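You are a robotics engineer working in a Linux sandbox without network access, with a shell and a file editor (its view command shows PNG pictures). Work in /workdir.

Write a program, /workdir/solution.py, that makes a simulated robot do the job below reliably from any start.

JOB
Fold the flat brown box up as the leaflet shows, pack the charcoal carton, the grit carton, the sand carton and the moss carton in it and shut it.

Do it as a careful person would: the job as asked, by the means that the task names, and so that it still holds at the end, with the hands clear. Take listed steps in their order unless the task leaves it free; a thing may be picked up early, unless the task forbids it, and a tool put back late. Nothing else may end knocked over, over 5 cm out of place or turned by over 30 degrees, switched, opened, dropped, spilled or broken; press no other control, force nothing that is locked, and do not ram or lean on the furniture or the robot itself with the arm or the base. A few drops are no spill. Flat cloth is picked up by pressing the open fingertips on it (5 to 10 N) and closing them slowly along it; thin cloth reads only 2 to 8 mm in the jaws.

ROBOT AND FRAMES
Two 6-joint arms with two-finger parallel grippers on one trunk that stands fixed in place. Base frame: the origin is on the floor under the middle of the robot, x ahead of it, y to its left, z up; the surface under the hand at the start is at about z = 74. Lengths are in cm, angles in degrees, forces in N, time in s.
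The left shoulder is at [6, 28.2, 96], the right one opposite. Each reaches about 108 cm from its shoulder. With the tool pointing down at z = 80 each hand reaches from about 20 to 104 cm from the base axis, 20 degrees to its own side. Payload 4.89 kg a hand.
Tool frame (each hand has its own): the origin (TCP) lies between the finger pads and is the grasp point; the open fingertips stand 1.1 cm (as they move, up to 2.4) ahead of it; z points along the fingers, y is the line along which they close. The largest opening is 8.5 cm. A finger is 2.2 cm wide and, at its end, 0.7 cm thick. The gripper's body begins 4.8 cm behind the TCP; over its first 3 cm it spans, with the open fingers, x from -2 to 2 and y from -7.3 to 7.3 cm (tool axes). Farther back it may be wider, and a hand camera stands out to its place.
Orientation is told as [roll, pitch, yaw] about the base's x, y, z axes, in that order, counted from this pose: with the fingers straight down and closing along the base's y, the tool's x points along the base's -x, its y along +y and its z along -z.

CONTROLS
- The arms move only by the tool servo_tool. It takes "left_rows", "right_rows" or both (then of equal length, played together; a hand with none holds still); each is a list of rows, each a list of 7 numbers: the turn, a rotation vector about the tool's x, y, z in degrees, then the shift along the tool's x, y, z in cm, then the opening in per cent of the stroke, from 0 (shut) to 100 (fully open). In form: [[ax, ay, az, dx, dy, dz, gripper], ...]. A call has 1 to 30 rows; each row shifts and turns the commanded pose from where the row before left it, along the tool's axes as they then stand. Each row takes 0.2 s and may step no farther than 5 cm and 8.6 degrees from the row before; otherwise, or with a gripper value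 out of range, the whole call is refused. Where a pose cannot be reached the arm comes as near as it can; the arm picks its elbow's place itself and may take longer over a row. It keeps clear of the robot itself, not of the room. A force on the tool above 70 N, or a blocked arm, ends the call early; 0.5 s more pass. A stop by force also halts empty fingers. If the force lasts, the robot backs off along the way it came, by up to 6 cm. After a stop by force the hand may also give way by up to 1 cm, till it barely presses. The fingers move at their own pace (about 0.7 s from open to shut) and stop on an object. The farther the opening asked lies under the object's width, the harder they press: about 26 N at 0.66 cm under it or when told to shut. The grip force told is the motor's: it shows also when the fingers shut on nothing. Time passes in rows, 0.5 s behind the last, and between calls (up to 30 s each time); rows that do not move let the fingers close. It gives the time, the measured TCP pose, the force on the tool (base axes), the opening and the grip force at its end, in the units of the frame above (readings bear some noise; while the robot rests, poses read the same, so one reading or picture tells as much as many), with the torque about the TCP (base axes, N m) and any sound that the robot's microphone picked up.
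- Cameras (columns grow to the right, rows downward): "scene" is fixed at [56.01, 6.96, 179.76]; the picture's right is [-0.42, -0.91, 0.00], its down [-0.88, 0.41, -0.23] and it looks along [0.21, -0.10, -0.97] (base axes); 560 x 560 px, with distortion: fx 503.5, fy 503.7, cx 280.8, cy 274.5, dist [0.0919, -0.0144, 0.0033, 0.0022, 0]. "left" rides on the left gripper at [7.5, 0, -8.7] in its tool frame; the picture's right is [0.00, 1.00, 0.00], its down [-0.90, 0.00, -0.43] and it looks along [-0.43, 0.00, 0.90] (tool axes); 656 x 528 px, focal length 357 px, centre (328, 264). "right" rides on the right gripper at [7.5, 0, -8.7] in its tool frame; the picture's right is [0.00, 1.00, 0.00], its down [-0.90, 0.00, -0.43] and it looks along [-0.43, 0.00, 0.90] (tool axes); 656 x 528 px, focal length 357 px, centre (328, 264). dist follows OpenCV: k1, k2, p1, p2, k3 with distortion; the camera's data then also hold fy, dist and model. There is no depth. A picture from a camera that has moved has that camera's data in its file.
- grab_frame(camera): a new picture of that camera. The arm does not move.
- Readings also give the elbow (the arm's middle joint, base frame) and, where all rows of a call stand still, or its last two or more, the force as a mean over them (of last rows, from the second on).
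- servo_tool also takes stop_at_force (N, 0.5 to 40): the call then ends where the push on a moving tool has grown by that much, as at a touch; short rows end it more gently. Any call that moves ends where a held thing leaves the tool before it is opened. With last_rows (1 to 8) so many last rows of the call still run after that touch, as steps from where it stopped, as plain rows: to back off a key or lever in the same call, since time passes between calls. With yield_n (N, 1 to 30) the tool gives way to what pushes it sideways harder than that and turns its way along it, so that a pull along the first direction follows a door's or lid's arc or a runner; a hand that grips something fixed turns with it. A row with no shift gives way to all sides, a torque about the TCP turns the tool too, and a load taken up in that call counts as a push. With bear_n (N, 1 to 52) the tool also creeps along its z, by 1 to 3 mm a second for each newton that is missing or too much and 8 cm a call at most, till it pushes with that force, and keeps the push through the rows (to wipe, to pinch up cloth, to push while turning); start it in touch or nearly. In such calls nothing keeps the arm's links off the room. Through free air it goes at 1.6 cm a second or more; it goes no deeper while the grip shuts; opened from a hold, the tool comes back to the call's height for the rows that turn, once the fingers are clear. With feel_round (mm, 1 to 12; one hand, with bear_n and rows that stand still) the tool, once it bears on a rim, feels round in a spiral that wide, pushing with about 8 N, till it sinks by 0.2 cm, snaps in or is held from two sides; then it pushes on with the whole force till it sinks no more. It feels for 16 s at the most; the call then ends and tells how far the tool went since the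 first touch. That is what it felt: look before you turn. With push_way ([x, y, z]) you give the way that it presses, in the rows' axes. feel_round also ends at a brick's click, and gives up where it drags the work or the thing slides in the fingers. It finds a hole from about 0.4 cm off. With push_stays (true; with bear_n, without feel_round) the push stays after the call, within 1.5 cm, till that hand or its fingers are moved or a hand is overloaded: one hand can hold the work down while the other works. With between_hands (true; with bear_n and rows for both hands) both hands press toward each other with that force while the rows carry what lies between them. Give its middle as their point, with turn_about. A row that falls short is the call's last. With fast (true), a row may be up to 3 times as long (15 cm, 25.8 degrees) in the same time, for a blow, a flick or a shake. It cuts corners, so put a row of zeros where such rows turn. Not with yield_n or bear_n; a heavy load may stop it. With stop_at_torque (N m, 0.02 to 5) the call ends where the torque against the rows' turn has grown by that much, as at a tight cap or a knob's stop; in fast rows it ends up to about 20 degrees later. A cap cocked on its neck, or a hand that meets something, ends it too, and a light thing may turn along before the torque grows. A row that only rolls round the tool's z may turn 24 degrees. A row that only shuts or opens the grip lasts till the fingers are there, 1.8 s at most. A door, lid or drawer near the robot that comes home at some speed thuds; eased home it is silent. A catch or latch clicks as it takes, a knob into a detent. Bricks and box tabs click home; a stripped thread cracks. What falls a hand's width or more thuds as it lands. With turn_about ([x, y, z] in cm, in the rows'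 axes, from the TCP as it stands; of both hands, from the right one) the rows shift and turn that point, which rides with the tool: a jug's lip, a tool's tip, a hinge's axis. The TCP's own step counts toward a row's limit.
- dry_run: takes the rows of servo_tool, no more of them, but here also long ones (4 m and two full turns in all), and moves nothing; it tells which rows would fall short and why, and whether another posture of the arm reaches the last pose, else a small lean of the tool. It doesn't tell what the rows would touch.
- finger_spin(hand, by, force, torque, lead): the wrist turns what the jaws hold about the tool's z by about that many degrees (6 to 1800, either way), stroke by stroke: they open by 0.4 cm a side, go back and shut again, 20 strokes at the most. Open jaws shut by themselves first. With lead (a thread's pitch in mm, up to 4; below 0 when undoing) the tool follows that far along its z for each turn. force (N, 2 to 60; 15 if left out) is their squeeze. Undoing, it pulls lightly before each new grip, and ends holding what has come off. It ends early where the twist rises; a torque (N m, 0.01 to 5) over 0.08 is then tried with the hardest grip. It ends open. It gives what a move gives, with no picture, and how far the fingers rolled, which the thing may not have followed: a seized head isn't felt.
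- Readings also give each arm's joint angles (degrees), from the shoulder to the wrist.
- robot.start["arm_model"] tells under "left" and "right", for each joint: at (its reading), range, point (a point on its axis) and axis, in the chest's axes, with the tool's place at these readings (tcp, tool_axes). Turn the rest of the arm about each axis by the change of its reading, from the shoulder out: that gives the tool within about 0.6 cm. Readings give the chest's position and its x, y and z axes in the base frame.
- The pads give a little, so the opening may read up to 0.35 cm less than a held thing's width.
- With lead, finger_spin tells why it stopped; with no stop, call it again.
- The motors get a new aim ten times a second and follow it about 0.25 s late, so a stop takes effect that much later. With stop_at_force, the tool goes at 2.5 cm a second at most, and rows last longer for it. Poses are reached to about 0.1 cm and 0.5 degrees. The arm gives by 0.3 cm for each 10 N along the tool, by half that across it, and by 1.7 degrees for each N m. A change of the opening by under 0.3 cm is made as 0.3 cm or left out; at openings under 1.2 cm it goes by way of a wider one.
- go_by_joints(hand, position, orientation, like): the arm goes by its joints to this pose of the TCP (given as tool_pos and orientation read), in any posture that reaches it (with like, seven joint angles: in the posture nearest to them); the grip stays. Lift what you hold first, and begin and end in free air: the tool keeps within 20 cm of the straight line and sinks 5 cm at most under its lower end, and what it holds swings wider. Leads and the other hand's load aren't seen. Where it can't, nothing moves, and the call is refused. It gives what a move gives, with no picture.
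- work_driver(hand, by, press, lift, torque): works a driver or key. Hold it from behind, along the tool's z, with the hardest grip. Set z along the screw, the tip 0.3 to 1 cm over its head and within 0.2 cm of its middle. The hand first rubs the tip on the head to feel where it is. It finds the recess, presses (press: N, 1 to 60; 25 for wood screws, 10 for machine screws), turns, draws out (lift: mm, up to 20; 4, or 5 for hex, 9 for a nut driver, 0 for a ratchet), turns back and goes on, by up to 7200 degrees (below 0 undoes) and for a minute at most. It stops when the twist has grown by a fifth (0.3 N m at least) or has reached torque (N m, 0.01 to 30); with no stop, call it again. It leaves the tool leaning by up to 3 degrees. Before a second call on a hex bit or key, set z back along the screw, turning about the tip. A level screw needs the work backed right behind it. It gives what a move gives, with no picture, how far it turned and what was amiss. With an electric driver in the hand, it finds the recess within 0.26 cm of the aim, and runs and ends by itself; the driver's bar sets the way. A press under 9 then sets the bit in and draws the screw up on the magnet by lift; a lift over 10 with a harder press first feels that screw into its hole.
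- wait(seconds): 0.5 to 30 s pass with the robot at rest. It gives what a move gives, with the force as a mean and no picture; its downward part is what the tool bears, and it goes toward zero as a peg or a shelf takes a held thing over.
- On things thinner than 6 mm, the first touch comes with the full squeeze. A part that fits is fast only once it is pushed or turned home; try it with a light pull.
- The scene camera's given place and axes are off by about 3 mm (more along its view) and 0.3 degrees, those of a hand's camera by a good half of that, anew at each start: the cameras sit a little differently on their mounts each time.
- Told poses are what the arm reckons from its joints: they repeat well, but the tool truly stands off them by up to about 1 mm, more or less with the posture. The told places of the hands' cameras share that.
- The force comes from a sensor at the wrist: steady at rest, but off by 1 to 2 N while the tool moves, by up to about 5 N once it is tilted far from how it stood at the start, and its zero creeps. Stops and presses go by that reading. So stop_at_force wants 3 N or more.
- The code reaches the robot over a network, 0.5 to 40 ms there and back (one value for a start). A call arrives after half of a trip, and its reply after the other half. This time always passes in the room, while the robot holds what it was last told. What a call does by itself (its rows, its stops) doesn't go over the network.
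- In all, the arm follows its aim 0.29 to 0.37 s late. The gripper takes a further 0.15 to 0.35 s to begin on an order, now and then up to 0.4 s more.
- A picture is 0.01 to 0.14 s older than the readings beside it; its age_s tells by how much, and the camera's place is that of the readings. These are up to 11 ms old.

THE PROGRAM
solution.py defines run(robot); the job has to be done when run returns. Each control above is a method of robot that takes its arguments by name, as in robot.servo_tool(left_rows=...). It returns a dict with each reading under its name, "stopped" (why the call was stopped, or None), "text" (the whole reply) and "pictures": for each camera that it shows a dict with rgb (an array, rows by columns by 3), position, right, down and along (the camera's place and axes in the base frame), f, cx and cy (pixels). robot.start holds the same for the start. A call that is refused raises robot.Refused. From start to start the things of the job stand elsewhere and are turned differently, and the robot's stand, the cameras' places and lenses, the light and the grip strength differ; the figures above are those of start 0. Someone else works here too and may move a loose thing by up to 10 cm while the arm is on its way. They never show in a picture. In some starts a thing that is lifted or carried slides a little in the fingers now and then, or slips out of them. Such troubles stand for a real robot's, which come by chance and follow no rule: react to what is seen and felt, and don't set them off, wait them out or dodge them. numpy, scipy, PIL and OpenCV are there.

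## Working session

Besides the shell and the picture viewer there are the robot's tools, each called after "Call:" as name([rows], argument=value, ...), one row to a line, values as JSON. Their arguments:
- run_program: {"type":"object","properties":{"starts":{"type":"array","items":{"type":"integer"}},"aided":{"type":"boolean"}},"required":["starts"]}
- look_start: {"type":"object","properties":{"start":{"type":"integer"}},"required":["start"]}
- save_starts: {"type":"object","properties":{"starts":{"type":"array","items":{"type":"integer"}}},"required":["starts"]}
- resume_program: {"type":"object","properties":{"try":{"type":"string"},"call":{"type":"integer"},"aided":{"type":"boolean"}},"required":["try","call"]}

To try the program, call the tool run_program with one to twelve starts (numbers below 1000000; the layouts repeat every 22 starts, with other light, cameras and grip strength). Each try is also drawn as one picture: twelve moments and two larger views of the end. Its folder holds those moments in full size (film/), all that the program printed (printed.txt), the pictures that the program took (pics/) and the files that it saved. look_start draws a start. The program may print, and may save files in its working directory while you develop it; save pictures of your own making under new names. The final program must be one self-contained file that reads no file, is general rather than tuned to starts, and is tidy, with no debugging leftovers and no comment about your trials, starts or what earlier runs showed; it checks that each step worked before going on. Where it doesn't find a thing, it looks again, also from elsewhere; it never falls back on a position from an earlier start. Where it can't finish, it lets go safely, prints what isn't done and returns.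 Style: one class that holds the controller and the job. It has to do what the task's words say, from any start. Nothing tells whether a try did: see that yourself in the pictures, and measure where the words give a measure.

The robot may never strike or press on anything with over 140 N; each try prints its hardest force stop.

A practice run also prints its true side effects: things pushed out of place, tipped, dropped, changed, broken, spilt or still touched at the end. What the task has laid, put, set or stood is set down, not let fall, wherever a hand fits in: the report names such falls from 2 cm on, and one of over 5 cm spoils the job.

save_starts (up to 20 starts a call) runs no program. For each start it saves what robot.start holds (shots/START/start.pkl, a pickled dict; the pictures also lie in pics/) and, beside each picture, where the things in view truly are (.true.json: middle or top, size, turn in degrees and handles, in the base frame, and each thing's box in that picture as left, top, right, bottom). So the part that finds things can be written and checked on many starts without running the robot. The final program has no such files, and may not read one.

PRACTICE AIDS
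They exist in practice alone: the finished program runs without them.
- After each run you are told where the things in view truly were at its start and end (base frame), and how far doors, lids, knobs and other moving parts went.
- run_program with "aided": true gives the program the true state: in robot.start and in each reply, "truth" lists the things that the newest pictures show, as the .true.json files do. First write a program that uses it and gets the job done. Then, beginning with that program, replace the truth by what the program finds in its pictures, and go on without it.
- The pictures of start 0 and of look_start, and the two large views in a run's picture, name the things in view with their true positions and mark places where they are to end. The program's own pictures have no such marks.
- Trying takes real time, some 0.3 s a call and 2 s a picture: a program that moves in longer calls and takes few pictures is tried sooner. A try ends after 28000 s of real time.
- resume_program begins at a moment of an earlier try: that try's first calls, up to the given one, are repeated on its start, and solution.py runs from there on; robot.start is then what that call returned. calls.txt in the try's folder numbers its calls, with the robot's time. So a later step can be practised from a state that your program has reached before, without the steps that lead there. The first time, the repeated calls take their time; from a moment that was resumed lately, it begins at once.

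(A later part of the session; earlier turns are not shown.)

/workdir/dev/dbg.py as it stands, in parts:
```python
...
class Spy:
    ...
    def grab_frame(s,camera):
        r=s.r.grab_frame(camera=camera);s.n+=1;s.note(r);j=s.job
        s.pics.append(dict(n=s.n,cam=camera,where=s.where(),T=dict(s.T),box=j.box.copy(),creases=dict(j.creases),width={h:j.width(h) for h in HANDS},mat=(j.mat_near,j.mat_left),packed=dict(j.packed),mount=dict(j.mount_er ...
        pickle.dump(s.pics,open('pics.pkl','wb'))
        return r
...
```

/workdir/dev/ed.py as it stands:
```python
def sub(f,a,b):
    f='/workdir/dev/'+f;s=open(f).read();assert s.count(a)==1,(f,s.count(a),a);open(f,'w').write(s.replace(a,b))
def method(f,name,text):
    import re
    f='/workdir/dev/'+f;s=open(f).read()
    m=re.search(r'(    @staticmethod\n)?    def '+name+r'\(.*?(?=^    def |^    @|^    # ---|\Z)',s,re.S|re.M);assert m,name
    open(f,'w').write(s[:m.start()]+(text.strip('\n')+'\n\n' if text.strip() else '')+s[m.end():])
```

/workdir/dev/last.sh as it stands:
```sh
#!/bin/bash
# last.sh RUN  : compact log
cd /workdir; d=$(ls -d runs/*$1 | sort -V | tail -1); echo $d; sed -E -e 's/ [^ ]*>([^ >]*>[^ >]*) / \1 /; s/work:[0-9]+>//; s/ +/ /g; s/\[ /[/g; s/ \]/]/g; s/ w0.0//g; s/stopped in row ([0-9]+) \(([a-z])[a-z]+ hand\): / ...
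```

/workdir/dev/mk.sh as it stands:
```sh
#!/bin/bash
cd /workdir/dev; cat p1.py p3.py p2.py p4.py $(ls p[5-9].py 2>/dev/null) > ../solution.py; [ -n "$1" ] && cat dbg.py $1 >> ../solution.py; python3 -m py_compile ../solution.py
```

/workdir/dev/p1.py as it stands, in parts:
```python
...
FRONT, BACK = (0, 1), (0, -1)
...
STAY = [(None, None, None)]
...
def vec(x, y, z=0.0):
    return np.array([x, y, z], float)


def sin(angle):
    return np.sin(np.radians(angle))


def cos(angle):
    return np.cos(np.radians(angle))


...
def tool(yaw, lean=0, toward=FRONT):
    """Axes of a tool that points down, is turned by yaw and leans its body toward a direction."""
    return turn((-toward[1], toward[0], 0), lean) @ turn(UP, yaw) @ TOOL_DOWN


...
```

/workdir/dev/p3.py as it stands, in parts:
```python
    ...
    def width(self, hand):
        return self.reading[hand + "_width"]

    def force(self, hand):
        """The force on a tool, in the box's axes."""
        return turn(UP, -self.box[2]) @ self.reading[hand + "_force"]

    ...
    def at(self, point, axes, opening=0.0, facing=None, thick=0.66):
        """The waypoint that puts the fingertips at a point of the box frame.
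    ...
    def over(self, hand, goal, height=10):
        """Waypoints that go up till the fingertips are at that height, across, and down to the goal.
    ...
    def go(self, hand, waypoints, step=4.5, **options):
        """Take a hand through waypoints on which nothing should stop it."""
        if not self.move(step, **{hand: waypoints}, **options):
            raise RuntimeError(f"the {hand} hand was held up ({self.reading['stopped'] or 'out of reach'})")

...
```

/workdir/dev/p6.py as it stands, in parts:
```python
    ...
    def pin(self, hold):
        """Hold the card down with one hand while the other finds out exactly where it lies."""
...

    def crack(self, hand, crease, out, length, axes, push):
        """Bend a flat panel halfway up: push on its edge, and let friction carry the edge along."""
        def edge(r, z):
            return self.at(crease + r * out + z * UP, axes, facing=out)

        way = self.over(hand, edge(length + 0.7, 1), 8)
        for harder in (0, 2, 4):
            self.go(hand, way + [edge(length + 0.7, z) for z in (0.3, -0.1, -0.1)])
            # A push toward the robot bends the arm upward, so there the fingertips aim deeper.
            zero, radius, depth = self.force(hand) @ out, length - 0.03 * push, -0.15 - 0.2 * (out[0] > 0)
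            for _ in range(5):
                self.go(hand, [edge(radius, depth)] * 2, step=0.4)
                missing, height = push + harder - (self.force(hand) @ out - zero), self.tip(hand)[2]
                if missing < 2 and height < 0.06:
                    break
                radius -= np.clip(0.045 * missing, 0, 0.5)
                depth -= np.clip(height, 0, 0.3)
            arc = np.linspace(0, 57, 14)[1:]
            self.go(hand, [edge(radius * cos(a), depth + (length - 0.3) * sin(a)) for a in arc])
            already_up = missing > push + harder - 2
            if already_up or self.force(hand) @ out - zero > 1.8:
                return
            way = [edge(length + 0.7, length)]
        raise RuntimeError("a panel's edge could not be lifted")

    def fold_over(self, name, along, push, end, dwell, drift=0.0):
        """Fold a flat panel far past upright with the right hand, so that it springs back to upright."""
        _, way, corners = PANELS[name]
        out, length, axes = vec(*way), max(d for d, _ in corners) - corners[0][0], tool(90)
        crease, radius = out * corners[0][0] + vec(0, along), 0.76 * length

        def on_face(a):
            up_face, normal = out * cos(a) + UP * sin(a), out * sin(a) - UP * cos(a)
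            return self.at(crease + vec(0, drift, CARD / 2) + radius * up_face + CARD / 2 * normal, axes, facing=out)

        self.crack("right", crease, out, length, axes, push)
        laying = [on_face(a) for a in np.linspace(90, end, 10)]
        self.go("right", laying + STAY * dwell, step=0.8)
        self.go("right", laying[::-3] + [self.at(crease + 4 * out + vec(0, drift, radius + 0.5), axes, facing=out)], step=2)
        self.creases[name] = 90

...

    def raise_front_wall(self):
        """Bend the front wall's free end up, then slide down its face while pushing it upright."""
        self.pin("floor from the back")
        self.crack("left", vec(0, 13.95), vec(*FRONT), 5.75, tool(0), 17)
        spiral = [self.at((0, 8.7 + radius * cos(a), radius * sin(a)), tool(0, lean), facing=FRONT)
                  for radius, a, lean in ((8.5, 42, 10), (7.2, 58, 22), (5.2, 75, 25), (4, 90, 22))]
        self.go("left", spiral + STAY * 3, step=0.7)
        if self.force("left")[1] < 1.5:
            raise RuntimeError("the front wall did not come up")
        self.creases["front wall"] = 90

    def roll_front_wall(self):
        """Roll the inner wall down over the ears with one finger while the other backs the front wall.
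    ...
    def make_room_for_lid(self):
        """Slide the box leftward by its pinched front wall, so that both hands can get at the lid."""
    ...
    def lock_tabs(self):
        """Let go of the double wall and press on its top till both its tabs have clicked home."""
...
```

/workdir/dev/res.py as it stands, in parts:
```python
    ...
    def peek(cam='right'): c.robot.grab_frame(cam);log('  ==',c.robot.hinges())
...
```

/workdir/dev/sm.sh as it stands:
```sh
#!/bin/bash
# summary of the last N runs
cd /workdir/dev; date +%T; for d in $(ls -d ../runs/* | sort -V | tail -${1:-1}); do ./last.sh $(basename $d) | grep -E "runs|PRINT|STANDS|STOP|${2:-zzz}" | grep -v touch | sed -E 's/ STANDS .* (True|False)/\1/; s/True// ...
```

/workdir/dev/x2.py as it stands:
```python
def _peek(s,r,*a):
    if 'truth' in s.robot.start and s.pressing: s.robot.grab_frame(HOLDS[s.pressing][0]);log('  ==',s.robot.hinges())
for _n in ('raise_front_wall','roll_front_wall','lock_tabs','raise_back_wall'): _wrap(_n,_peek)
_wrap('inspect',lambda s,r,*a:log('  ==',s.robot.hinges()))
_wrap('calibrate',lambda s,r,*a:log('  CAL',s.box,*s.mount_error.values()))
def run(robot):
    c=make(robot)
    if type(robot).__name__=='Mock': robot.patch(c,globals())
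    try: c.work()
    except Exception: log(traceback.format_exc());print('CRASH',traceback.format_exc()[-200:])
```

```bash
cd /workdir/dev; python3 - <<'E'
from ed import *
method('p6.py','raise_front_wall','''
    def raise_front_wall(self):
        """Bend the front wall's free end up, lead the whole wall up by it, and back it from outside."""
        self.pin("floor from the back")
        self.crack("left", vec(0, 13.95), vec(*FRONT), 5.75, tool(0), 17)
        arc = [(np.interp(a, (55, 85), (8.9, 8)), a, 0) for a in range(19, 86, 6)] + [(6, 85, 15), (4, 90, 22)]
        self.go("left", [self.at((0, 8.7 + radius * cos(a), radius * sin(a)), tool(0, lean), facing=FRONT)
                         for radius, a, lean in arc] + STAY * 3, step=1)
        if self.force("left")[1] < 1.5:
            raise RuntimeError("the front wall did not come up")
        self.creases["front wall"] = 90
''')
sub('p6.py',"""            self.go(hand, way + [edge(length + 0.7, z) for z in (0.3, -0.1, -0.1)])
            # A push toward the robot bends the arm upward, so there the fingertips aim deeper.
            zero, radius, depth = self.force(hand) @ out, length - 0.03 * push, -0.15 - 0.2 * (out[0] > 0)
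""","""            # The near edges overhang the table, and a push on the far ones bends the arm upward.
            start, depth = {-1: (-0.6, -0.6), 0: (-0.1, -0.2), 1: (-0.1, -0.35)}[out[0]]
            self.go(hand, way + [edge(length + 0.7, z) for z in (0.3, start, start)])
            zero, radius = self.force(hand) @ out, length - 0.03 * push
""")
E
./mk.sh x2.py; for s in 2 4 19; do python3 mock.py $s | tail -3; done; for r in 035_start2 035_start4 035_start19 035_start20 037_start4 037_start19; do ./last.sh $r | grep -E "fold_over.*crack" | awk '{print $5,$6,$7,$8,$9,$10}' | tr '\n' '|'; echo; done
```

```text
[99, 99, 99, 99, 99]
The box is folded, packed and shut.
2 calls 161 t 380 gr:l0>(67,7) ch:l0 gr:l0 sa:l-34>(85,4) sa:l0 mo:l-14
[99, 99, 99, 99, 99]
The box is folded, packed and shut.
4 calls 154 t 364 ch:l0 gr:r-18 sa:l0 mo:l-22L>(88,11) mo:l0
[99, 99, 99, 99, 99]
The box is folded, packed and shut.
19 calls 152 t 365 ch:l0>(85,20) ch:l0 gr:l0 sa:l0 mo:l0
[-15.25 -1.23 -0.04] F[0. -0.1 0.5]|[-14.3 -1.22 -0.14] F[-11. -1.4 1.5]|[-14.2 -1.24 -0.13] F[-13.9 -1.7 2.4]|[-14.06 -1.24 -0.15] F[-16.5 -3.2 3.6]|[-11.72 -1.21 4.09] F[-8. -1.4 3.4]|[15.45 -1.2 -0.01] F[0.3 -0.7 1.5]|[14.75 -1.24 0.01] F[16.6 0.2 3.9]|[12.42 -1.31 4.33] F[9.4 -1.1 6.5]|
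[-15.4 -0.85 -0.04] F[-0.3 -0.3 0.1]|[-14.37 -0.89 -0.08] F[-7.6 -1.1 1.]|[-14.11 -0.94 -0.11] F[-13. -2.1 2.4]|[-13.99 -0.96 -0.12] F[-16.1 -1.3 2.5]|[-13.91 -0.97 -0.15] F[-17.4 -4.3 3.2]|[-11.72 -0.95 4.25] F[-8.1 -2.9 4.1]|[15.31 -0.95 0.03] F[0.1 0.2 0.]|[14.7 -1.04 0.03] F[16.9 -1.1 -0.3]|[12.25 -1.04 4.41] F[9. -1.9 6.1]|
[-15.21 -0.81 0.05] F[-0.3 0.5 0.4]|[-14.35 -0.76 -0.06] F[-10.1 -1. 1.7]|[-14.08 -0.81 -0.08] F[-13.9 -1.4 2.8]|[-13.99 -0.83 -0.08] F[-17.4 -2.1 2.7]|[-11.76 -0.78 4.3] F[-9.7 -0.7 5.8]|[15.44 -0.84 0.08] F[-0.2 0.5 1.2]|[14.71 -0.86 0.08] F[14.8 -0.3 0.9]|[14.67 -0.89 0.05] F[16.9 0.5 1.6]|[12.35 -0.91 4.39] F[8.5 -1.5 5.7]|
[-15.11 -0.84 -0.11] F[-0.3 -0.2 0.2]|[-14.35 -0.9 -0.12] F[-11.9 -2.1 2.]|[-14.2 -0.89 -0.17] F[-16.1 -2.2 5.6]|[-14.13 -0.88 -0.15] F[-17.1 -2.9 4.1]|[-11.73 -0.91 4.14] F[-7.8 -0.6 4.3]|[15.47 -1. -0.04] F[0.3 -0.3 1.2]|[14.74 -1.03 -0.03] F[13.5 0.4 3.9]|[14.62 -1.09 -0.04] F[16.3 0. 3.1]|[12.34 -1.13 4.31] F[8.9 -2.5 5.9]|
[-15.33 -0.89 -0.04] F[-0. -0.1 0.3]|[-14.38 -0.91 -0.08] F[-7.1 -0.8 0.9]|[-14.09 -0.95 -0.12] F[-13.1 -2.1 2.5]|[-13.95 -0.97 -0.12] F[-15.7 -1.8 3.1]|[-13.9 -0.97 -0.12] F[-17.4 -1.9 3.5]|[-11.79 -0.95 4.2] F[-9. -1.7 4.4]|[15.25 -0.9 0.05] F[0. 0.1 0.4]|[14.65 -1.04 -0.03] F[18.1 -0.7 0.]|[12.27 -1.07 4.37] F[9.1 -2.2 7.1]|
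[-15.31 -0.98 0.05] F[-0.7 0.1 0.9]|[-14.39 -0.96 -0.03] F[-8.9 -1.3 1.2]|[-14.16 -0.96 -0.05] F[-14.6 -1.9 1.8]|[-14.07 -0.97 -0.05] F[-16.8 -2. 2.4]|[-11.85 -0.98 4.28] F[-9.8 -1.3 5.8]|[15.31 -0.97 0.04] F[-0.1 0.7 0.6]|[14.62 -1.1 0.03] F[15.3 0.7 2.]|[14.56 -1.12 0.02] F[16.9 -0.9 1.7]|[12.23 -1.15 4.41] F[9.3 -1.8 7.]|
```

```bash
cd /workdir/dev; python3 - <<'E'
from ed import *
sub('p6.py',"0: (-0.1, -0.2), 1: (-0.1, -0.35)}","0: (-0.2, -0.2), 1: (-0.2, -0.4)}")
E
./mk.sh x2.py
```

```text
(no output)
```

Call:
run_program(starts=[2,4,19], aided=true)

```text
start 2: the program ran to its end; ended at 323 s after 175 calls; force stops 0; side effects: none; picture: runs/038_start2/film.png
truly, at the start (base frame, cm): flat brown box middle [75.2, -25.1, 74.1], turned 150.0 degrees; charcoal carton middle [87.4, 7.7, 75.0], turned 85.0 degrees; flat brown box inside top [75.2, -25.2, 74.3], turned 150.0 degrees; grit carton middle [66.8, 1.7, 75.0], turned 25.0 degrees; sand carton middle [98.0, -3.0, 75.0], turned -178.0 degrees; moss carton middle [97.1, 10.1, 75.0], turned -1.0 degrees; flat brown box lid middle [64.2, -44.3, 74.1], turned to -0.0 degrees (shut 90.0, open 0.0); flat brown box left lid wing middle [73.0, -49.7, 74.1], turned to 0.0 degrees (shut 90.0, open 0.0); flat brown box back wall middle [69.6, -34.9, 74.1], turned to -0.0 degrees (shut 90.0, open 0.0); flat brown box lid flap middle [59.1, -53.3, 74.1], turned to 0.0 degrees (shut 90.0, open 0.0); flat brown box right lid wing middle [55.2, -39.5, 74.1], turned to 0.0 degrees (shut 90.0, open 0.0); finial middle [68.2, 23.4, 75.4], turned -90.0 degrees; flat brown box left back ear middle [79.5, -40.5, 74.1], turned to 0.0 degrees (shut 90.0, open 0.0); finial middle [72.8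, 23.4, 75.4], turned -90.0 degrees; finial middle [68.2, 28.0, 75.4], turned -90.0 degrees; flat brown box right back ear middle [59.8, -29.2, 74.1], turned to 0.0 degrees (shut 90.0, open 0.0)
truly, at the end (base frame, cm): flat brown box middle [71.0, -24.0, 74.1], turned 179.0 degrees; charcoal carton middle [87.4, 7.7, 75.0], turned 85.0 degrees; flat brown box inside top [71.0, -24.2, 74.3], turned 179.0 degrees; grit carton middle [66.8, 7.0, 75.0], turned 25.0 degrees; sand carton middle [98.0, -3.0, 75.0], turned -178.0 degrees; moss carton middle [97.1, 10.1, 75.0], turned -1.0 degrees; flat brown box inner wall middle [71.3, -9.7, 77.8], turned to 82.8 degrees (shut 90.0, open 0.0); flat brown box right front ear middle [65.5, -15.5, 76.8], turned to 88.4 degrees (shut 90.0, open 0.0); flat brown box left front ear middle [76.8, -15.7, 76.7], turned to 88.7 degrees (shut 90.0, open 0.0); flat brown box right side middle [62.4, -23.9, 76.8], turned to 90.2 degrees (shut 90.0, open 0.0); flat brown box wall top middle [71.3, -9.8, 75.1], turned to 2.1 degrees (shut 90.0, open 0.0); flat brown box left side middle [79.6, -24.2, 76.8], turned to 91.9 degrees (shut 90.0, open 0.0); flat brown box front wall middle [71.3, -12.7, 74.6], turned to 9.3 degrees (shut 90.0, open 0.0); flat brown box right back ear middle [65.2, -32.3, 76.8], turned to 89.4 degrees (shut 90.0, open 0.0); flat brown box left back ear middle [76.5, -32.5, 76.7], turned to 89.6 degrees (shut 90.0, open 0.0); flat brown box back wall middle [70.8, -35.3, 74.2], turned to 0.0 degrees (shut 90.0, open 0.0)
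truly, parts that move: flat brown box lid turns from 90 (shut) to 0 (open) degrees: -0 at the start, -0.2 to -0 on the way, -0.1 at the end; flat brown box left lid wing turns from 90 (shut) to 0 (open) degrees: 0 at the start, 0 to 0.4 on the way, 0.4 at the end; flat brown box back wall turns from 90 (shut) to 0 (open) degrees: -0 at the start, -0.2 to 0.3 on the way, 0 at the end; flat brown box lid flap turns from 90 (shut) to 0 (open) degrees: 0 at the start, 0 to 0.5 on the way, 0.4 at the end; flat brown box right lid wing turns from 90 (shut) to 0 (open) degrees: 0 at the start, 0 to 0.8 on the way, 0.7 at the end; flat brown box left back ear turns from 90 (shut) to 0 (open) degrees: 0 at the start, -78.9 to 166.8 on the way, 89.6 at the end; flat brown box right back ear turns from 90 (shut) to 0 (open) degrees: 0 at the start, -78.4 to 166.5 on the way, 89.4 at the end; flat brown box left side turns from 90 (shut) to 0 (open) degrees: -0 at the start, -0 to 161.3 on the way, 91.9 at the end
Setback: the front wall did not come up.
Setback: the inner wall did not come down against the front wall.
Setback: the box was not found under the holding hand.
Setback: the inner wall did not come down against the front wall.
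Not done: rolling it over till its tabs click, raising the back wall, folding the wings and the flap in, packing the cartons, shutting the lid.

start 4: the program ran to its end; ended at 280 s after 147 calls; force stops 1, the hardest at 74 N; side effects: none; picture: runs/038_start4/film.png
truly, at the start (base frame, cm): flat brown box middle [82.4, -21.9, 74.2], turned -160.0 degrees; charcoal carton middle [79.7, 8.8, 75.0], turned -121.0 degrees; flat brown box inside top [82.5, -22.0, 74.3], turned -160.0 degrees; grit carton middle [90.8, 4.3, 75.0], turned -106.0 degrees; sand carton middle [90.4, 20.4, 75.0], turned -145.0 degrees; moss carton middle [99.8, 6.5, 75.0], turned 72.0 degrees; finial middle [73.2, 28.4, 75.4], turned -90.0 degrees; finial middle [73.2, 33.0, 75.4], turned -90.0 degrees; finial middle [77.8, 28.4, 75.4], turned -90.0 degrees; finial middle [77.8, 33.0, 75.4], turned -90.0 degrees; corner post middle [86.8, 31.5, 81.9], turned -90.0 degrees; corner post middle [91.4, 31.5, 81.9], turned -90.0 degrees; flat brown box right front ear middle [68.0, -15.1, 74.2], turned to 0.0 degrees (shut 90.0, open 0.0); flat brown box right side middle [71.8, -25.7, 74.2], turned to -0.0 degrees (shut 90.0, open 0.0); top frame middle [77.2, 47.2, 74.5], turned -90.0 degrees; corner post middle [96.0, 31.5, 81.9], turned -90.0 degrees
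truly, at the end (base frame, cm): flat brown box middle [75.0, -21.2, 74.1], turned -180.0 degrees; charcoal carton middle [84.3, 6.5, 75.0], turned -121.0 degrees; flat brown box inside top [75.0, -21.4, 74.3], turned -180.0 degrees; grit carton middle [90.8, 4.3, 75.0], turned -106.0 degrees; sand carton middle [90.4, 20.4, 75.0], turned -145.0 degrees; moss carton middle [99.8, 6.5, 75.0], turned 72.0 degrees; flat brown box inner wall middle [74.9, -6.7, 77.7], turned to 79.9 degrees (shut 90.0, open 0.0); flat brown box left side middle [83.7, -21.2, 76.8], turned to 89.4 degrees (shut 90.0, open 0.0); flat brown box left front ear middle [80.7, -12.9, 76.8], turned to 89.5 degrees (shut 90.0, open 0.0); flat brown box wall top middle [74.9, -7.0, 75.0], turned to 2.6 degrees (shut 90.0, open 0.0); flat brown box right front ear middle [69.2, -12.9, 76.8], turned to 88.0 degrees (shut 90.0, open 0.0); flat brown box front wall middle [74.9, -9.9, 74.5], turned to 8.6 degrees (shut 90.0, open 0.0); flat brown box right side middle [66.3, -21.3, 76.8], turned to 89.3 degrees (shut 90.0, open 0.0); flat brown box lid middle [75.1, -43.4, 74.1], turned to 0.0 degrees (shut 90.0, open 0.0); flat brown box right lid wing middle [64.9, -43.8, 74.2], turned to 0.3 degrees (shut 90.0, open 0.0); finial middle [77.8, 28.4, 75.4], turned -90.0 degrees
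truly, parts that move: flat brown box right front ear turns from 90 (shut) to 0 (open) degrees: 0 at the start, -43.7 to 163.4 on the way, 88 at the end; flat brown box right side turns from 90 (shut) to 0 (open) degrees: -0 at the start, -0.4 to 161 on the way, 89.3 at the end; flat brown box right back ear turns from 90 (shut) to 0 (open) degrees: -0 at the start, -78.4 to 166.5 on the way, 89.2 at the end; flat brown box right lid wing turns from 90 (shut) to 0 (open) degrees: -0 at the start, -0 to 0.4 on the way, 0.3 at the end; flat brown box back wall turns from 90 (shut) to 0 (open) degrees: -0.1 at the start, -0.1 to 0.3 on the way, -0 at the end; flat brown box inner wall turns from 90 (shut) to 0 (open) degrees: 0 at the start, 0 to 154.4 on the way, 79.9 at the end; flat brown box lid turns from 90 (shut) to 0 (open) degrees: 0.1 at the start, -0.2 to 0.1 on the way, 0 at the end; flat brown box wall top turns from 90 (shut) to 0 (open) degrees: -0 at the start, -0 to 16.7 on the way, 2.6 at the end
Setback: the front wall did not come up.
Setback: the inner wall did not come down against the front wall.
Setback: the box was not found under the holding hand.
Setback: the inner wall did not come down against the front wall.
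Not done: rolling it over till its tabs click, raising the back wall, folding the wings and the flap in, packing the cartons, shutting the lid.

start 19: the program ran to its end; ended at 339 s after 179 calls; force stops 0; side effects: none; picture: runs/038_start19/film.png
truly, at the start (base frame, cm): flat brown box middle [84.6, -5.8, 74.2], turned 158.0 degrees; charcoal carton middle [64.1, 4.2, 75.0], turned 83.0 degrees; flat brown box inside top [84.6, -6.0, 74.3], turned 158.0 degrees; grit carton middle [76.2, 22.7, 75.0], turned -15.0 degrees; sand carton middle [93.7, 24.8, 75.0], turned 40.0 degrees; moss carton middle [66.7, 25.7, 75.0], turned -156.0 degrees; flat brown box right lid wing middle [66.9, -22.9, 74.1], turned to -0.0 degrees (shut 90.0, open 0.0); flat brown box lid middle [76.5, -26.4, 74.1], turned to 0.1 degrees (shut 90.0, open 0.0); flat brown box lid flap middle [72.7, -36.0, 74.1], turned to -0.0 degrees (shut 90.0, open 0.0); flat brown box right back ear middle [70.0, -12.1, 74.2], turned to -0.0 degrees (shut 90.0, open 0.0); flat brown box back wall middle [80.5, -16.3, 74.2], turned to -0.1 degrees (shut 90.0, open 0.0); flat brown box left lid wing middle [86.0, -30.5, 74.1], turned to -0.0 degrees (shut 90.0, open 0.0); finial middle [68.2, 43.4, 75.4], turned -90.0 degrees; finial middle [72.8, 43.4, 75.4], turned -90.0 degrees; finial middle [68.2, 48.0, 75.4], turned -90.0 degrees; flat brown box left back ear middle [91.0, -20.4, 74.2], turned to -0.0 degrees (shut 90.0, open 0.0)
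truly, at the end (base frame, cm): flat brown box middle [70.3, -11.8, 74.2], turned 175.0 degrees; charcoal carton middle [74.3, 31.8, 75.0], turned 85.0 degrees; flat brown box inside top [70.3, -12.0, 74.3], turned 175.0 degrees; grit carton middle [76.2, 22.7, 75.0], turned -15.0 degrees; sand carton middle [93.7, 24.8, 75.0], turned 40.0 degrees; moss carton middle [66.7, 25.7, 75.0], turned -156.0 degrees; flat brown box inner wall middle [71.6, 1.9, 78.3], turned to 81.4 degrees (shut 90.0, open 0.0); flat brown box left front ear middle [76.8, -4.0, 76.8], turned to 89.3 degrees (shut 90.0, open 0.0); flat brown box left back ear middle [75.3, -20.8, 76.8], turned to 85.9 degrees (shut 90.0, open 0.0); flat brown box right front ear middle [65.4, -3.1, 76.8], turned to 91.6 degrees (shut 90.0, open 0.0); flat brown box left side middle [78.9, -12.6, 76.8], turned to 89.7 degrees (shut 90.0, open 0.0); flat brown box right back ear middle [63.9, -19.7, 76.8], turned to 88.3 degrees (shut 90.0, open 0.0); flat brown box wall top middle [71.6, 2.2, 75.6], turned to 7.6 degrees (shut 90.0, open 0.0); flat brown box front wall middle [71.3, -0.6, 74.8], turned to 14.9 degrees (shut 90.0, open 0.0); flat brown box right side middle [61.7, -11.1, 76.8], turned to 89.8 degrees (shut 90.0, open 0.0); flat brown box back wall middle [69.3, -23.1, 74.2], turned to -0.1 degrees (shut 90.0, open 0.0)
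truly, parts that move: flat brown box right lid wing turns from 90 (shut) to 0 (open) degrees: -0 at the start, -0 to 0.9 on the way, 0.8 at the end; flat brown box lid turns from 90 (shut) to 0 (open) degrees: 0.1 at the start, -0.2 to 0.1 on the way, -0.1 at the end; flat brown box lid flap turns from 90 (shut) to 0 (open) degrees: -0 at the start, -0 to 0.4 on the way, 0.4 at the end; flat brown box right back ear turns from 90 (shut) to 0 (open) degrees: -0 at the start, -78.9 to 165.3 on the way, 88.3 at the end; flat brown box back wall turns from 90 (shut) to 0 (open) degrees: -0.1 at the start, -1.4 to 0.3 on the way, -0.1 at the end; flat brown box left lid wing turns from 90 (shut) to 0 (open) degrees: -0 at the start, -0 to 0.9 on the way, 0.7 at the end; flat brown box left back ear turns from 90 (shut) to 0 (open) degrees: -0 at the start, -78.8 to 168.5 on the way, 85.9 at the end; flat brown box right front ear turns from 90 (shut) to 0 (open) degrees: 0 at the start, -78.9 to 165.8 on the way, 91.6 at the end
Setback: the front wall did not come up.
Setback: the inner wall did not come down against the front wall.
Setback: the inner wall did not come down against the front wall.
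Setback: the inner wall did not come down against the front wall.
Not done: rolling it over till its tabs click, raising the back wall, folding the wings and the flap in, packing the cartons, shutting the lid.
```

```bash
cd /workdir/dev; ./sm.sh 3
```

```text
04:01:04
runs/038_start2| 0.66| 0.65| 0.65| 0.67| 0.6| 0.67|Setback: the front wall did not come up.|Setback: the inner wall did not come down against the front wall.|Setback: the box was not found under the holding hand.|Setback: the inner wall did not come down against the front wall.|ND rolling it over till its tabs click|
runs/038_start4| 0.67| 0.65| 0.67| 0.66| 0.55| 0.66|Setback: the front wall did not come up.|94 t=199 finish_front_wall:941>roll_front_wall:907 l [0.18 7.87 4.84] F[-1. 0.6 1.] w4.2 pin[-3 -1 8] STOP6l the force on the tool passed its limit at 74 N (the readings are from after the stop); the |Setback: the inner wall did not come down against the front wall.|Setback: the box was not found under the holding hand.|Setback: the inner wall did not come down against the front wall.|ND rolling it over till its tabs click|
runs/038_start19| 0.67| 0.66| 0.65| 0.66| 0.63| 0.67|Setback: the front wall did not come up.|Setback: the inner wall did not come down against the front wall.|149 t=288 finish_front_wall:941>roll_front_wall:909 l [0.08 8.72 0.9] F[0. 19.1 2.8] w0.32 pin[-6 -9 35] STOP3l the held thing left the tool; the commanded pose is now the measured one|Setback: the inner wall did not come down against the front wall.|Setback: the inner wall did not come down against the front wall.|ND rolling it over till its tabs click|
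```

```bash
cd /workdir/dev; ./last.sh start4 | grep -E "raise_front|PRINT|BOX" | sed -n '/raise_front/,$p' | head -9
python3 res.py 038_start4 68 <<'E'
def pk(): c.robot.grab_frame('left');c.robot.grab_frame('scene');peek()
c.crack("left", vec(0, 13.95), vec(*FRONT), 5.75, tool(0), 17)
pk()
for r,a,l in [(np.interp(a, (55, 85), (8.9, 8)), a, 0) for a in range(19, 86, 8)]:
    c.go('left',[c.at((0, 8.7 + r * cos(a), r * sin(a)), tool(0, l), facing=FRONT)]);pk()
E
```

```text
65 t=143 raise_front_wall:877>crack:809 l [0.19 21. -0.09] F[-0.4 0.7 4.7] pin[-5 3 36] 
66 t=144 raise_front_wall:877>crack:812 l [0.22 20.08 -0.08] F[1.1 7.6 3.2] pin[-5 2 36] 
67 t=146 raise_front_wall:877>crack:812 l [0.24 19.95 -0.1] F[0.2 15.5 4.1] pin[-5 -0 35] 
68 t=147 raise_front_wall:877>crack:812 l [0.25 19.92 -0.1] F[0.2 15.8 4.3] pin[-5 -1 35] 
69 t=150 raise_front_wall:877>crack:819 l [0.25 17.4 4.46] F[0.6 7.2 4.6] pin[-5 -2 35] 
70 t=155 attempt:1024>raise_front_wall:879 l [0.09 9.34 4.01] F[0.4 -0.5 -0.8] pin[-4 -1 35] 
PRINT Setback: the front wall did not come up.
 BOX True [74.29 -19.28 0.17] true [74.3, -19.3, 74.1] 0 IW=18 LBE=90 LS=82 RBE=90 RFE=88 RS=84
80 t=170 raise_front_wall:876>pin:781 l [1.05 18.09 19.94] F[1. 0.1 -1.] 
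038_start4 [ 74.29 -19.01   0.65] {'near side': 90, 'far side': 90, 'near back ear': 90, 'far back ear': 90, 'near front ear': 90, 'far front ear': 90} floor from the back
```

```bash
cd /workdir/dev; python3 res.py 038_start4 69 <<'E'
def pk(): c.robot.grab_frame('left');c.robot.grab_frame('scene');peek()
pk()
for r,a,l in [(np.interp(a, (55, 85), (8.9, 8)), a, 0) for a in range(19, 86, 8)]:
    c.go('left',[c.at((0, 8.7 + r * cos(a), r * sin(a)), tool(0, l), facing=FRONT)]);pk()
E
```

```text
038_start4 [ 74.29 -19.01   0.65] {'near side': 90, 'far side': 90, 'near back ear': 90, 'far back ear': 90, 'near front ear': 90, 'far front ear': 90} floor from the back
```

Call:
resume_program(try="038_start4", call=69, aided=true)

```text
start 4: the program ran to its end; ended at 160 s after 39 calls; force stops 0; side effects: kit box is still touched; picture: runs/039_start4/film.png
truly, at the start (base frame, cm): flat brown box middle [82.4, -21.9, 74.2], turned -160.0 degrees; charcoal carton middle [79.7, 8.8, 75.0], turned -121.0 degrees; flat brown box inside top [82.5, -22.0, 74.3], turned -160.0 degrees; grit carton middle [90.8, 4.3, 75.0], turned -106.0 degrees; sand carton middle [90.4, 20.4, 75.0], turned -145.0 degrees; moss carton middle [99.8, 6.5, 75.0], turned 72.0 degrees; finial middle [73.2, 28.4, 75.4], turned -90.0 degrees; finial middle [73.2, 33.0, 75.4], turned -90.0 degrees; finial middle [77.8, 28.4, 75.4], turned -90.0 degrees; finial middle [77.8, 33.0, 75.4], turned -90.0 degrees; corner post middle [86.8, 31.5, 81.9], turned -90.0 degrees; corner post middle [91.4, 31.5, 81.9], turned -90.0 degrees; flat brown box right front ear middle [68.0, -15.1, 74.2], turned to 0.0 degrees (shut 90.0, open 0.0); flat brown box right side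 middle [71.8, -25.7, 74.2], turned to -0.0 degrees (shut 90.0, open 0.0); top frame middle [77.2, 47.2, 74.5], turned -90.0 degrees; corner post middle [96.0, 31.5, 81.9], turned -90.0 degrees
truly, at the end (base frame, cm): flat brown box middle [74.4, -19.4, 74.1], turned -180.0 degrees; charcoal carton middle [84.3, 6.5, 75.0], turned -121.0 degrees; flat brown box inside top [74.4, -19.5, 74.3], turned -180.0 degrees; grit carton middle [90.8, 4.3, 75.0], turned -106.0 degrees; sand carton middle [90.4, 20.4, 75.0], turned -145.0 degrees; moss carton middle [99.8, 6.5, 75.0], turned 72.0 degrees; flat brown box right back ear middle [68.4, -27.8, 77.1], turned to 89.5 degrees (shut 90.0, open 0.0); flat brown box left back ear middle [80.5, -27.7, 77.2], turned to 89.8 degrees (shut 90.0, open 0.0); flat brown box back wall middle [74.4, -30.7, 74.1], turned to 0.2 degrees (shut 90.0, open 0.0); flat brown box right front ear middle [68.3, -11.0, 77.1], turned to 88.1 degrees (shut 90.0, open 0.0); flat brown box left front ear middle [80.4, -11.0, 77.2], turned to 89.7 degrees (shut 90.0, open 0.0); flat brown box right side middle [65.5, -19.4, 76.8], turned to 84.5 degrees (shut 90.0, open 0.0); flat brown box left side middle [83.4, -19.3, 76.8], turned to 82.4 degrees (shut 90.0, open 0.0); flat brown box front wall middle [74.3, -8.0, 74.1], turned to -0.0 degrees (shut 90.0, open 0.0); flat brown box wall top middle [74.3, -5.1, 74.2], turned to 1.3 degrees (shut 90.0, open 0.0); flat brown box inner wall middle [74.3, -2.3, 75.1], turned to 20.6 degrees (shut 90.0, open 0.0)
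truly, parts that move: flat brown box right front ear turns from 90 (shut) to 0 (open) degrees: 0 at the start, -78.5 to 163.4 on the way, 88.1 at the end; flat brown box right side turns from 90 (shut) to 0 (open) degrees: -0 at the start, -0.4 to 161 on the way, 84.5 at the end; flat brown box right back ear turns from 90 (shut) to 0 (open) degrees: -0 at the start, -78.4 to 166.5 on the way, 89.5 at the end; flat brown box right lid wing turns from 90 (shut) to 0 (open) degrees: -0 at the start, -0 to 0.4 on the way, 0.4 at the end; flat brown box back wall turns from 90 (shut) to 0 (open) degrees: -0.1 at the start, -0.1 to 0.2 on the way, 0.2 at the end; flat brown box inner wall turns from 90 (shut) to 0 (open) degrees: 0 at the start, 0 to 48.3 on the way, 20.6 at the end; flat brown box lid turns from 90 (shut) to 0 (open) degrees: 0.1 at the start, -0.2 to 0.1 on the way, -0.2 at the end; flat brown box wall top turns from 90 (shut) to 0 (open) degrees: -0 at the start, -0 to 15.8 on the way, 1.3 at the end
```

```bash
cd /workdir/dev; ./last.sh start4 | sed -E 's/ (LBE|RBE|LFE|RFE|LS|RS)=-?[0-9]+//g'
```

```text
runs/039_start4
 == true [74.4, -19.4, 74.1] 0 IW=44 WT=16
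4 t=151 l [0.26 18.19 3.51] F[0.4 19.5 16.9] pin[-4 -3 34] 
 == true [74.4, -19.4, 74.1] 0 IW=42 WT=5
8 t=152 l [0.22 17.44 4.33] F[7.2 9.4 8.7] pin[-4 -2 34] 
 == true [74.4, -19.4, 74.1] 0 IW=48 WT=10
12 t=153 l [-0.2 16.39 4.91] F[0.8 0.1 -0.2] pin[-5 -2 35] 
 == true [74.4, -19.4, 74.1] 0 IW=21 WT=1
16 t=154 l [-0.1 15.69 5.92] F[0.5 0.5 -0.6] pin[-5 -2 35] 
 == true [74.4, -19.4, 74.1] 0 IW=21 WT=1
20 t=155 l [-0.11 14.78 6.8] F[0.5 0.5 -0.7] pin[-4 -2 35] 
 == true [74.4, -19.4, 74.1] 0 IW=21 WT=1
24 t=156 l [-0.07 13.68 7.4] F[0.1 0.4 -0.7] pin[-4 -2 35] 
 == true [74.4, -19.4, 74.1] 0 IW=21 WT=1
28 t=157 l [-0.09 12.53 7.73] F[0.1 0.8 -0.3] pin[-4 -3 35] 
 == true [74.4, -19.4, 74.1] 0 IW=21 WT=1
32 t=159 l [-0.07 11.31 7.96] F[0.3 0.7 -0.5] pin[-4 -2 35] 
 == true [74.4, -19.4, 74.1] 0 IW=21 WT=1
36 t=160 l [-0.09 10.1 7.87] F[0.6 0.2 -0.2] pin[-4 -2 35] 
 == true [74.4, -19.4, 74.1] 0 IW=21 WT=1
```

```bash
cd /workdir/dev; python3 - <<'E'
from ed import *
method('p6.py','raise_front_wall','''
    def raise_front_wall(self):
        """Lift the front wall's free edge a little, slip the leaning fingers under it and stand it up."""
        self.pin("floor from the back")
        self.crack("left", vec(0, 13.95), vec(*FRONT), 5.75, tool(0), 14, 18)
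        spiral = ((10.1, 8, 45), (9, 8, 45), (8.6, 20, 45), (8, 32, 45), (7, 46, 42), (5.5, 62, 36), (4.3, 78, 28), (4, 90, 22))
        self.go("left", [self.at((0, 8.7 + radius * cos(a), radius * sin(a) - 0.66 * sin(lean)), tool(0, lean), facing=FRONT)
                         for radius, a, lean in spiral] + STAY * 3, step=0.7)
        if self.force("left")[1] < 1.5:
            raise RuntimeError("the front wall did not come up")
        self.creases["front wall"] = 90
''')
sub('p6.py','def crack(self, hand, crease, out, length, axes, push):\n        """Bend a flat panel halfway up:','def crack(self, hand, crease, out, length, axes, push, angle):\n        """Bend a flat panel part of the way up:')
sub('p6.py',"arc = np.linspace(0, 57, 14)[1:]","arc = np.linspace(0, angle, angle // 4)[1:]")
sub('p6.py','self.crack("right", crease, out, length, axes, push)','self.crack("right", crease, out, length, axes, push, 57)')
E
./mk.sh x2.py; for s in 2 4 19 20; do python3 mock.py $s | tail -4; done
python3 res.py 038_start4 64 <<'E'
def pk(): c.robot.grab_frame('left');peek()
c.crack("left", vec(0, 13.95), vec(*FRONT), 5.75, tool(0), 14, 18)
pk()
for radius,a,lean in ((10.1, 8, 45), (9, 8, 45), (8.6, 20, 45), (8, 32, 45), (7, 46, 42), (5.5, 62, 36), (4.3, 78, 28), (4, 90, 22)):
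    c.go('left',[c.at((0, 8.7 + radius * cos(a), radius * sin(a) - 0.66 * sin(lean)), tool(0, lean), facing=FRONT)],step=0.7);pk()
c.creases["front wall"] = 90
mv=c.move
def move(*a,**k): r=mv(*a,**k);peek();return r
c.move=move
c.roll_front_wall()
c.move=mv
c.make_room_for_lid();c.lock_tabs()
E
```

```text
[99, 99, 99, 99, 99]
The box is folded, packed and shut.
2 calls 161 t 379 gr:l0>(67,7) ch:l0 gr:l0 sa:l-34>(85,4) sa:l0 mo:l-14
[99, 99, 99, 99, 99]
The box is folded, packed and shut.
4 calls 154 t 363 ch:l0 gr:r-18 sa:l0 mo:l-22L>(88,11) mo:l0
[99, 99, 99, 99, 99]
The box is folded, packed and shut.
19 calls 152 t 365 ch:l0>(85,20) ch:l0 gr:l0 sa:l0 mo:l0
[99, 99, 99, 99, 99]
The box is folded, packed and shut.
20 calls 170 t 386 sa:l0>(73,7) ch:l0>(66,12) ch:l0 gr:l0 sa:l0 mo:l-4L>(88,10) mo:l0
038_start4 [ 74.29 -19.01   0.65] {'near side': 90, 'far side': 90, 'near back ear': 90, 'far back ear': 90, 'near front ear': 90, 'far front ear': 90} floor from the back
```

Call:
resume_program(try="038_start4", call=64, aided=true)

```text
start 4: the program ran to its end; ended at 173 s after 44 calls; force stops 0; side effects: kit box is still touched; picture: runs/040_start4/film.png
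truly, at the start (base frame, cm): flat brown box middle [82.4, -21.9, 74.2], turned -160.0 degrees; charcoal carton middle [79.7, 8.8, 75.0], turned -121.0 degrees; flat brown box inside top [82.5, -22.0, 74.3], turned -160.0 degrees; grit carton middle [90.8, 4.3, 75.0], turned -106.0 degrees; sand carton middle [90.4, 20.4, 75.0], turned -145.0 degrees; moss carton middle [99.8, 6.5, 75.0], turned 72.0 degrees; finial middle [73.2, 28.4, 75.4], turned -90.0 degrees; finial middle [73.2, 33.0, 75.4], turned -90.0 degrees; finial middle [77.8, 28.4, 75.4], turned -90.0 degrees; finial middle [77.8, 33.0, 75.4], turned -90.0 degrees; corner post middle [86.8, 31.5, 81.9], turned -90.0 degrees; corner post middle [91.4, 31.5, 81.9], turned -90.0 degrees; flat brown box right front ear middle [68.0, -15.1, 74.2], turned to 0.0 degrees (shut 90.0, open 0.0); flat brown box right side middle [71.8, -25.7, 74.2], turned to -0.0 degrees (shut 90.0, open 0.0); top frame middle [77.2, 47.2, 74.5], turned -90.0 degrees; corner post middle [96.0, 31.5, 81.9], turned -90.0 degrees
truly, at the end (base frame, cm): flat brown box middle [74.5, -19.6, 74.1], turned -180.0 degrees; charcoal carton middle [84.3, 6.5, 75.0], turned -121.0 degrees; flat brown box inside top [74.5, -19.8, 74.3], turned -180.0 degrees; grit carton middle [90.8, 4.3, 75.0], turned -106.0 degrees; sand carton middle [90.4, 20.4, 75.0], turned -145.0 degrees; moss carton middle [99.8, 6.5, 75.0], turned 72.0 degrees; flat brown box front wall middle [74.4, -8.3, 74.2], turned to 0.9 degrees (shut 90.0, open 0.0); flat brown box right front ear middle [68.4, -11.2, 77.1], turned to 88.1 degrees (shut 90.0, open 0.0); flat brown box wall top middle [74.4, -5.3, 74.2], turned to 0.7 degrees (shut 90.0, open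 0.0); flat brown box left front ear middle [80.5, -11.2, 77.2], turned to 89.6 degrees (shut 90.0, open 0.0); flat brown box inner wall middle [74.4, -4.0, 76.7], turned to 67.7 degrees (shut 90.0, open 0.0); flat brown box right back ear middle [68.5, -28.0, 77.1], turned to 89.5 degrees (shut 90.0, open 0.0); flat brown box left back ear middle [80.6, -27.9, 77.2], turned to 89.7 degrees (shut 90.0, open 0.0); flat brown box back wall middle [74.5, -30.9, 74.2], turned to 0.4 degrees (shut 90.0, open 0.0); flat brown box right side middle [65.6, -19.6, 76.8], turned to 84.5 degrees (shut 90.0, open 0.0); flat brown box left side middle [83.5, -19.6, 76.8], turned to 82.4 degrees (shut 90.0, open 0.0)
truly, parts that move: flat brown box right front ear turns from 90 (shut) to 0 (open) degrees: 0 at the start, -78.5 to 163.4 on the way, 88.1 at the end; flat brown box right side turns from 90 (shut) to 0 (open) degrees: -0 at the start, -0.4 to 161 on the way, 84.5 at the end; flat brown box right back ear turns from 90 (shut) to 0 (open) degrees: -0 at the start, -78.4 to 166.5 on the way, 89.5 at the end; flat brown box right lid wing turns from 90 (shut) to 0 (open) degrees: -0 at the start, -0 to 0.4 on the way, 0.4 at the end; flat brown box back wall turns from 90 (shut) to 0 (open) degrees: -0.1 at the start, -0.1 to 0.4 on the way, 0.4 at the end; flat brown box inner wall turns from 90 (shut) to 0 (open) degrees: 0 at the start, 0 to 132.3 on the way, 67.7 at the end; flat brown box lid turns from 90 (shut) to 0 (open) degrees: 0.1 at the start, -0.2 to 0.1 on the way, -0.2 at the end; flat brown box wall top turns from 90 (shut) to 0 (open) degrees: -0 at the start, -0 to 13.4 on the way, 0.7 at the end
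CRASH ile "solution.py", line 913, in roll_front_wall
    raise RuntimeError("the inner wall did not come down against the front wall")
RuntimeError: the inner wall did not come down against the front wall
```

```bash
cd /workdir/dev; ./last.sh start4 | sed -E 's/ (LBE|RBE|LFE|RFE|LS|RS)=-?[0-9]+//g; s/[a-z_]+:[0-9]+>//; s/true \[.*\] -?[0-9]+//' | tr '\n' '|'
```

```text
runs/040_start4|1 t=143 crack:809 l [-0.04 21.13 -0.1] F[-1.1 1. 3.] pin[-6 3 36] |2 t=144 crack:812 l [0.03 20.15 -0.11] F[1.3 3.5 2.6] pin[-5 3 36] |3 t=145 crack:812 l [0.08 19.99 -0.09] F[-1.4 13.7 4.5] pin[-5 1 36] |4 t=146 crack:819 l [0.08 19.74 1.46] F[2.2 11.8 1.7] pin[-6 -0 35] | ==  IW=7 WT=8|7 t=149 l [0.1 19.48 0.97] F[0.8 7.6 -0.5] pin[-5 -2 35] | ==  IW=6 WT=6|10 t=150 l [0.15 19.07 0.95] F[-1.4 22.2 3.5] pin[-3 -8 34] | ==  IW=8 WT=7|13 t=151 l [0.18 18.07 2.95] F[-1.5 19.1 10.7] pin[-3 -9 33] | ==  IW=26 WT=13|16 t=152 l [0.08 16.21 3.89] F[0.6 4. 3.] pin[-3 -9 34] | ==  IW=56 WT=11|19 t=154 l [0.04 14.23 4.59] F[0.3 2.2 0.8] pin[-3 -9 34] | ==  FW=4 IW=76 WT=12|22 t=155 l [-0.01 11.94 4.43] F[-1.1 2.1 -0.2] pin[-3 -8 34] | ==  FW=8 IW=103 WT=12|25 t=157 l [0.02 10.35 3.89] F[-0.2 1.6 0.] pin[-3 -8 34] | ==  FW=7 IW=124 WT=11|28 t=158 l [0.03 9.45 3.76] F[-0.2 1.2 0.1] pin[-3 -8 34] | ==  FW=5 IW=132 WT=8|31 t=163 roll_front_wall:904 l [-0.02 7.73 5.03] F[0.1 0.2 -0.6] w2.88 pin[-3 -7 34] | ==  IW=68|33 t=164 roll_front_wall:907 l [0. 7.69 4.09] F[0.1 0.4 -0.6] w2.88 pin[-2 -7 34] | ==  IW=68|35 t=167 roll_front_wall:907 l [-0.03 7.35 2.52] F[0.2 0.3 -0.2] w3.28 pin[-2 -7 34] | ==  IW=68|37 t=169 roll_front_wall:907 l [0.03 7.48 0.74] F[0.6 0.5 -0.5] w2.76 pin[-3 -8 34] | ==  IW=68|39 t=170 roll_front_wall:909 l [0.02 7.89 0.69] F[0.5 -0. -0.2] pin[-2 -7 34] | ==  IW=68|41 t=172 roll_front_wall:909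 l [0.04 7.99 0.69] F[0.3 0.3 -0.8] pin[-3 -7 34] | ==  IW=68|43 t=173 roll_front_wall:909 l [0.01 8.25 0.72] F[0.2 0.6 -0.6] pin[-2 -7 34] | ==  IW=68|Traceback (most recent call last):| File "solution.py", line 1114, in run| c.roll_front_wall()| ~~~~~~~~~~~~~~~~~^^| File "solution.py", line 913, in roll_front_wall| raise RuntimeError("the inner wall did not come down against the front wall")|RuntimeError: the inner wall did not come down against the front wall||PRINT CRASH ile "solution.py", line 913, in roll_front_wall| raise RuntimeError("the inner wall did not come down against the front wall")|RuntimeError: the inner wall did not come down against the front wall||
```

```bash
cd /workdir/dev; python3 - <<'E'
from ed import *
method('p6.py','raise_front_wall','''
    def raise_front_wall(self):
        """Bend the front wall's free end off the table, lead the whole wall up by it, and back it from outside."""
        self.pin("floor from the back")
        self.crack("left", vec(0, 13.95), vec(*FRONT), 5.75, tool(0), 17, 62)
        arc = [(9.25 + 10.3 * cos(a), 10.3 * sin(a) - 1.7) for a in range(11, 95, 4)]
        way = [self.at((0, v, z), tool(0), facing=FRONT) for v, z in ((21, 3.5), (21, 0.3), *arc, (11.3, 8.3), (11.3, 4))]
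        self.go("left", way + [self.at((0, 8.6, 4), tool(0, 18), facing=FRONT)] + STAY * 3, step=1)
        if self.force("left")[1] < 1.5:
            raise RuntimeError("the front wall did not come up")
        self.creases["front wall"] = 90
''')
method('p6.py','roll_front_wall','''
    def roll_front_wall(self):
        """Roll the inner wall down over the ears with one finger while the other backs the front wall.

        It stays down only once the wall's top is bent so far that the tabs scrape over the floor.
        """
        def fork(v, z, lean, opening):
            axes = tool(0, lean)
            return self.at(vec(0, v, z) + axes[:, 1] * opening / 2, axes, opening)

        if "inner wall" in self.creases:
            way = [fork(v, 7.3, 35, 6.0) for v in (11, 4)]
        else:
            way = [self.at((0, 8.7, z), tool(0, 18), facing=FRONT) for z in (4, 8.3)]
            way = [self.at((0, 17, 3), tool(0, 18))] * (not self.pressing) + way
            way += [fork(9.3, 8.2, 18, opening) for opening in np.linspace(0.4, 3.1, 7)]
            way += [fork(8.55 - 2.3 * sin(a) + 0.3 * cos(a), 5.6 + 2.6 * cos(a), 18, 3.1) for a in range(0, 90, 12)]
        if not self.pressing:
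            self.pin("floor from the back")
            self.go("left", self.over("left", way[0], 13))
        for _ in range(3):
            self.move(0.8, left=way + [fork(6.3, 5.4, 22, 3.0)])
            self.creases.update({"wall top": 90, "inner wall": 90})
            for step in ((6.2, 4.4, 12, 2.9), (5.6, 2.6, 0, 3.3), (6, 0.9, 0, 2.8)):
                self.move(0.35, left=[fork(*step)] * 3)
            widths = []
            for v in (7.8, 8.0, 8.2, 8.35, 8.5, 8.65):
                self.move(left=[self.at((0, v, 0.8), tool(0))] * 4)
                widths.append(self.width("left"))
                if v > 8.1 and widths[-1] < 1.1:
                    break
            if not 0.7 < widths[-1] < 1.1:
                raise RuntimeError("the inner wall did not come down against the front wall")
            if widths[0] > 1.2:
                return
            way = [fork(6, 0.9, 0, 2.8)] * 3 + [fork(5.8, 3.5, 5, 3.1), fork(6, 6, 30, 3.4)]
''')
E
./mk.sh x2.py; for s in 2 4; do python3 mock.py $s | tail -4; done
python3 res.py 038_start4 64 <<'E'
mv=c.move
def move(*a,**k): r=mv(*a,**k);peek();return r
c.move=move
c.raise_front_wall()
c.roll_front_wall()
c.move=mv
c.make_room_for_lid();c.lock_tabs()
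E
```

```text
[99, 99, 99, 99, 99]
The box is folded, packed and shut.
2 calls 176 t 410 gr:l0>(67,7) ch:l0 gr:l0 sa:l-34>(85,4) sa:l0 mo:l-14
[99, 99, 99, 99, 99]
The box is folded, packed and shut.
4 calls 169 t 393 ch:l0 gr:r-18 sa:l0 mo:l-22L>(88,11) mo:l0
038_start4 [ 74.29 -19.01   0.65] {'near side': 90, 'far side': 90, 'near back ear': 90, 'far back ear': 90, 'near front ear': 90, 'far front ear': 90} floor from the back
```

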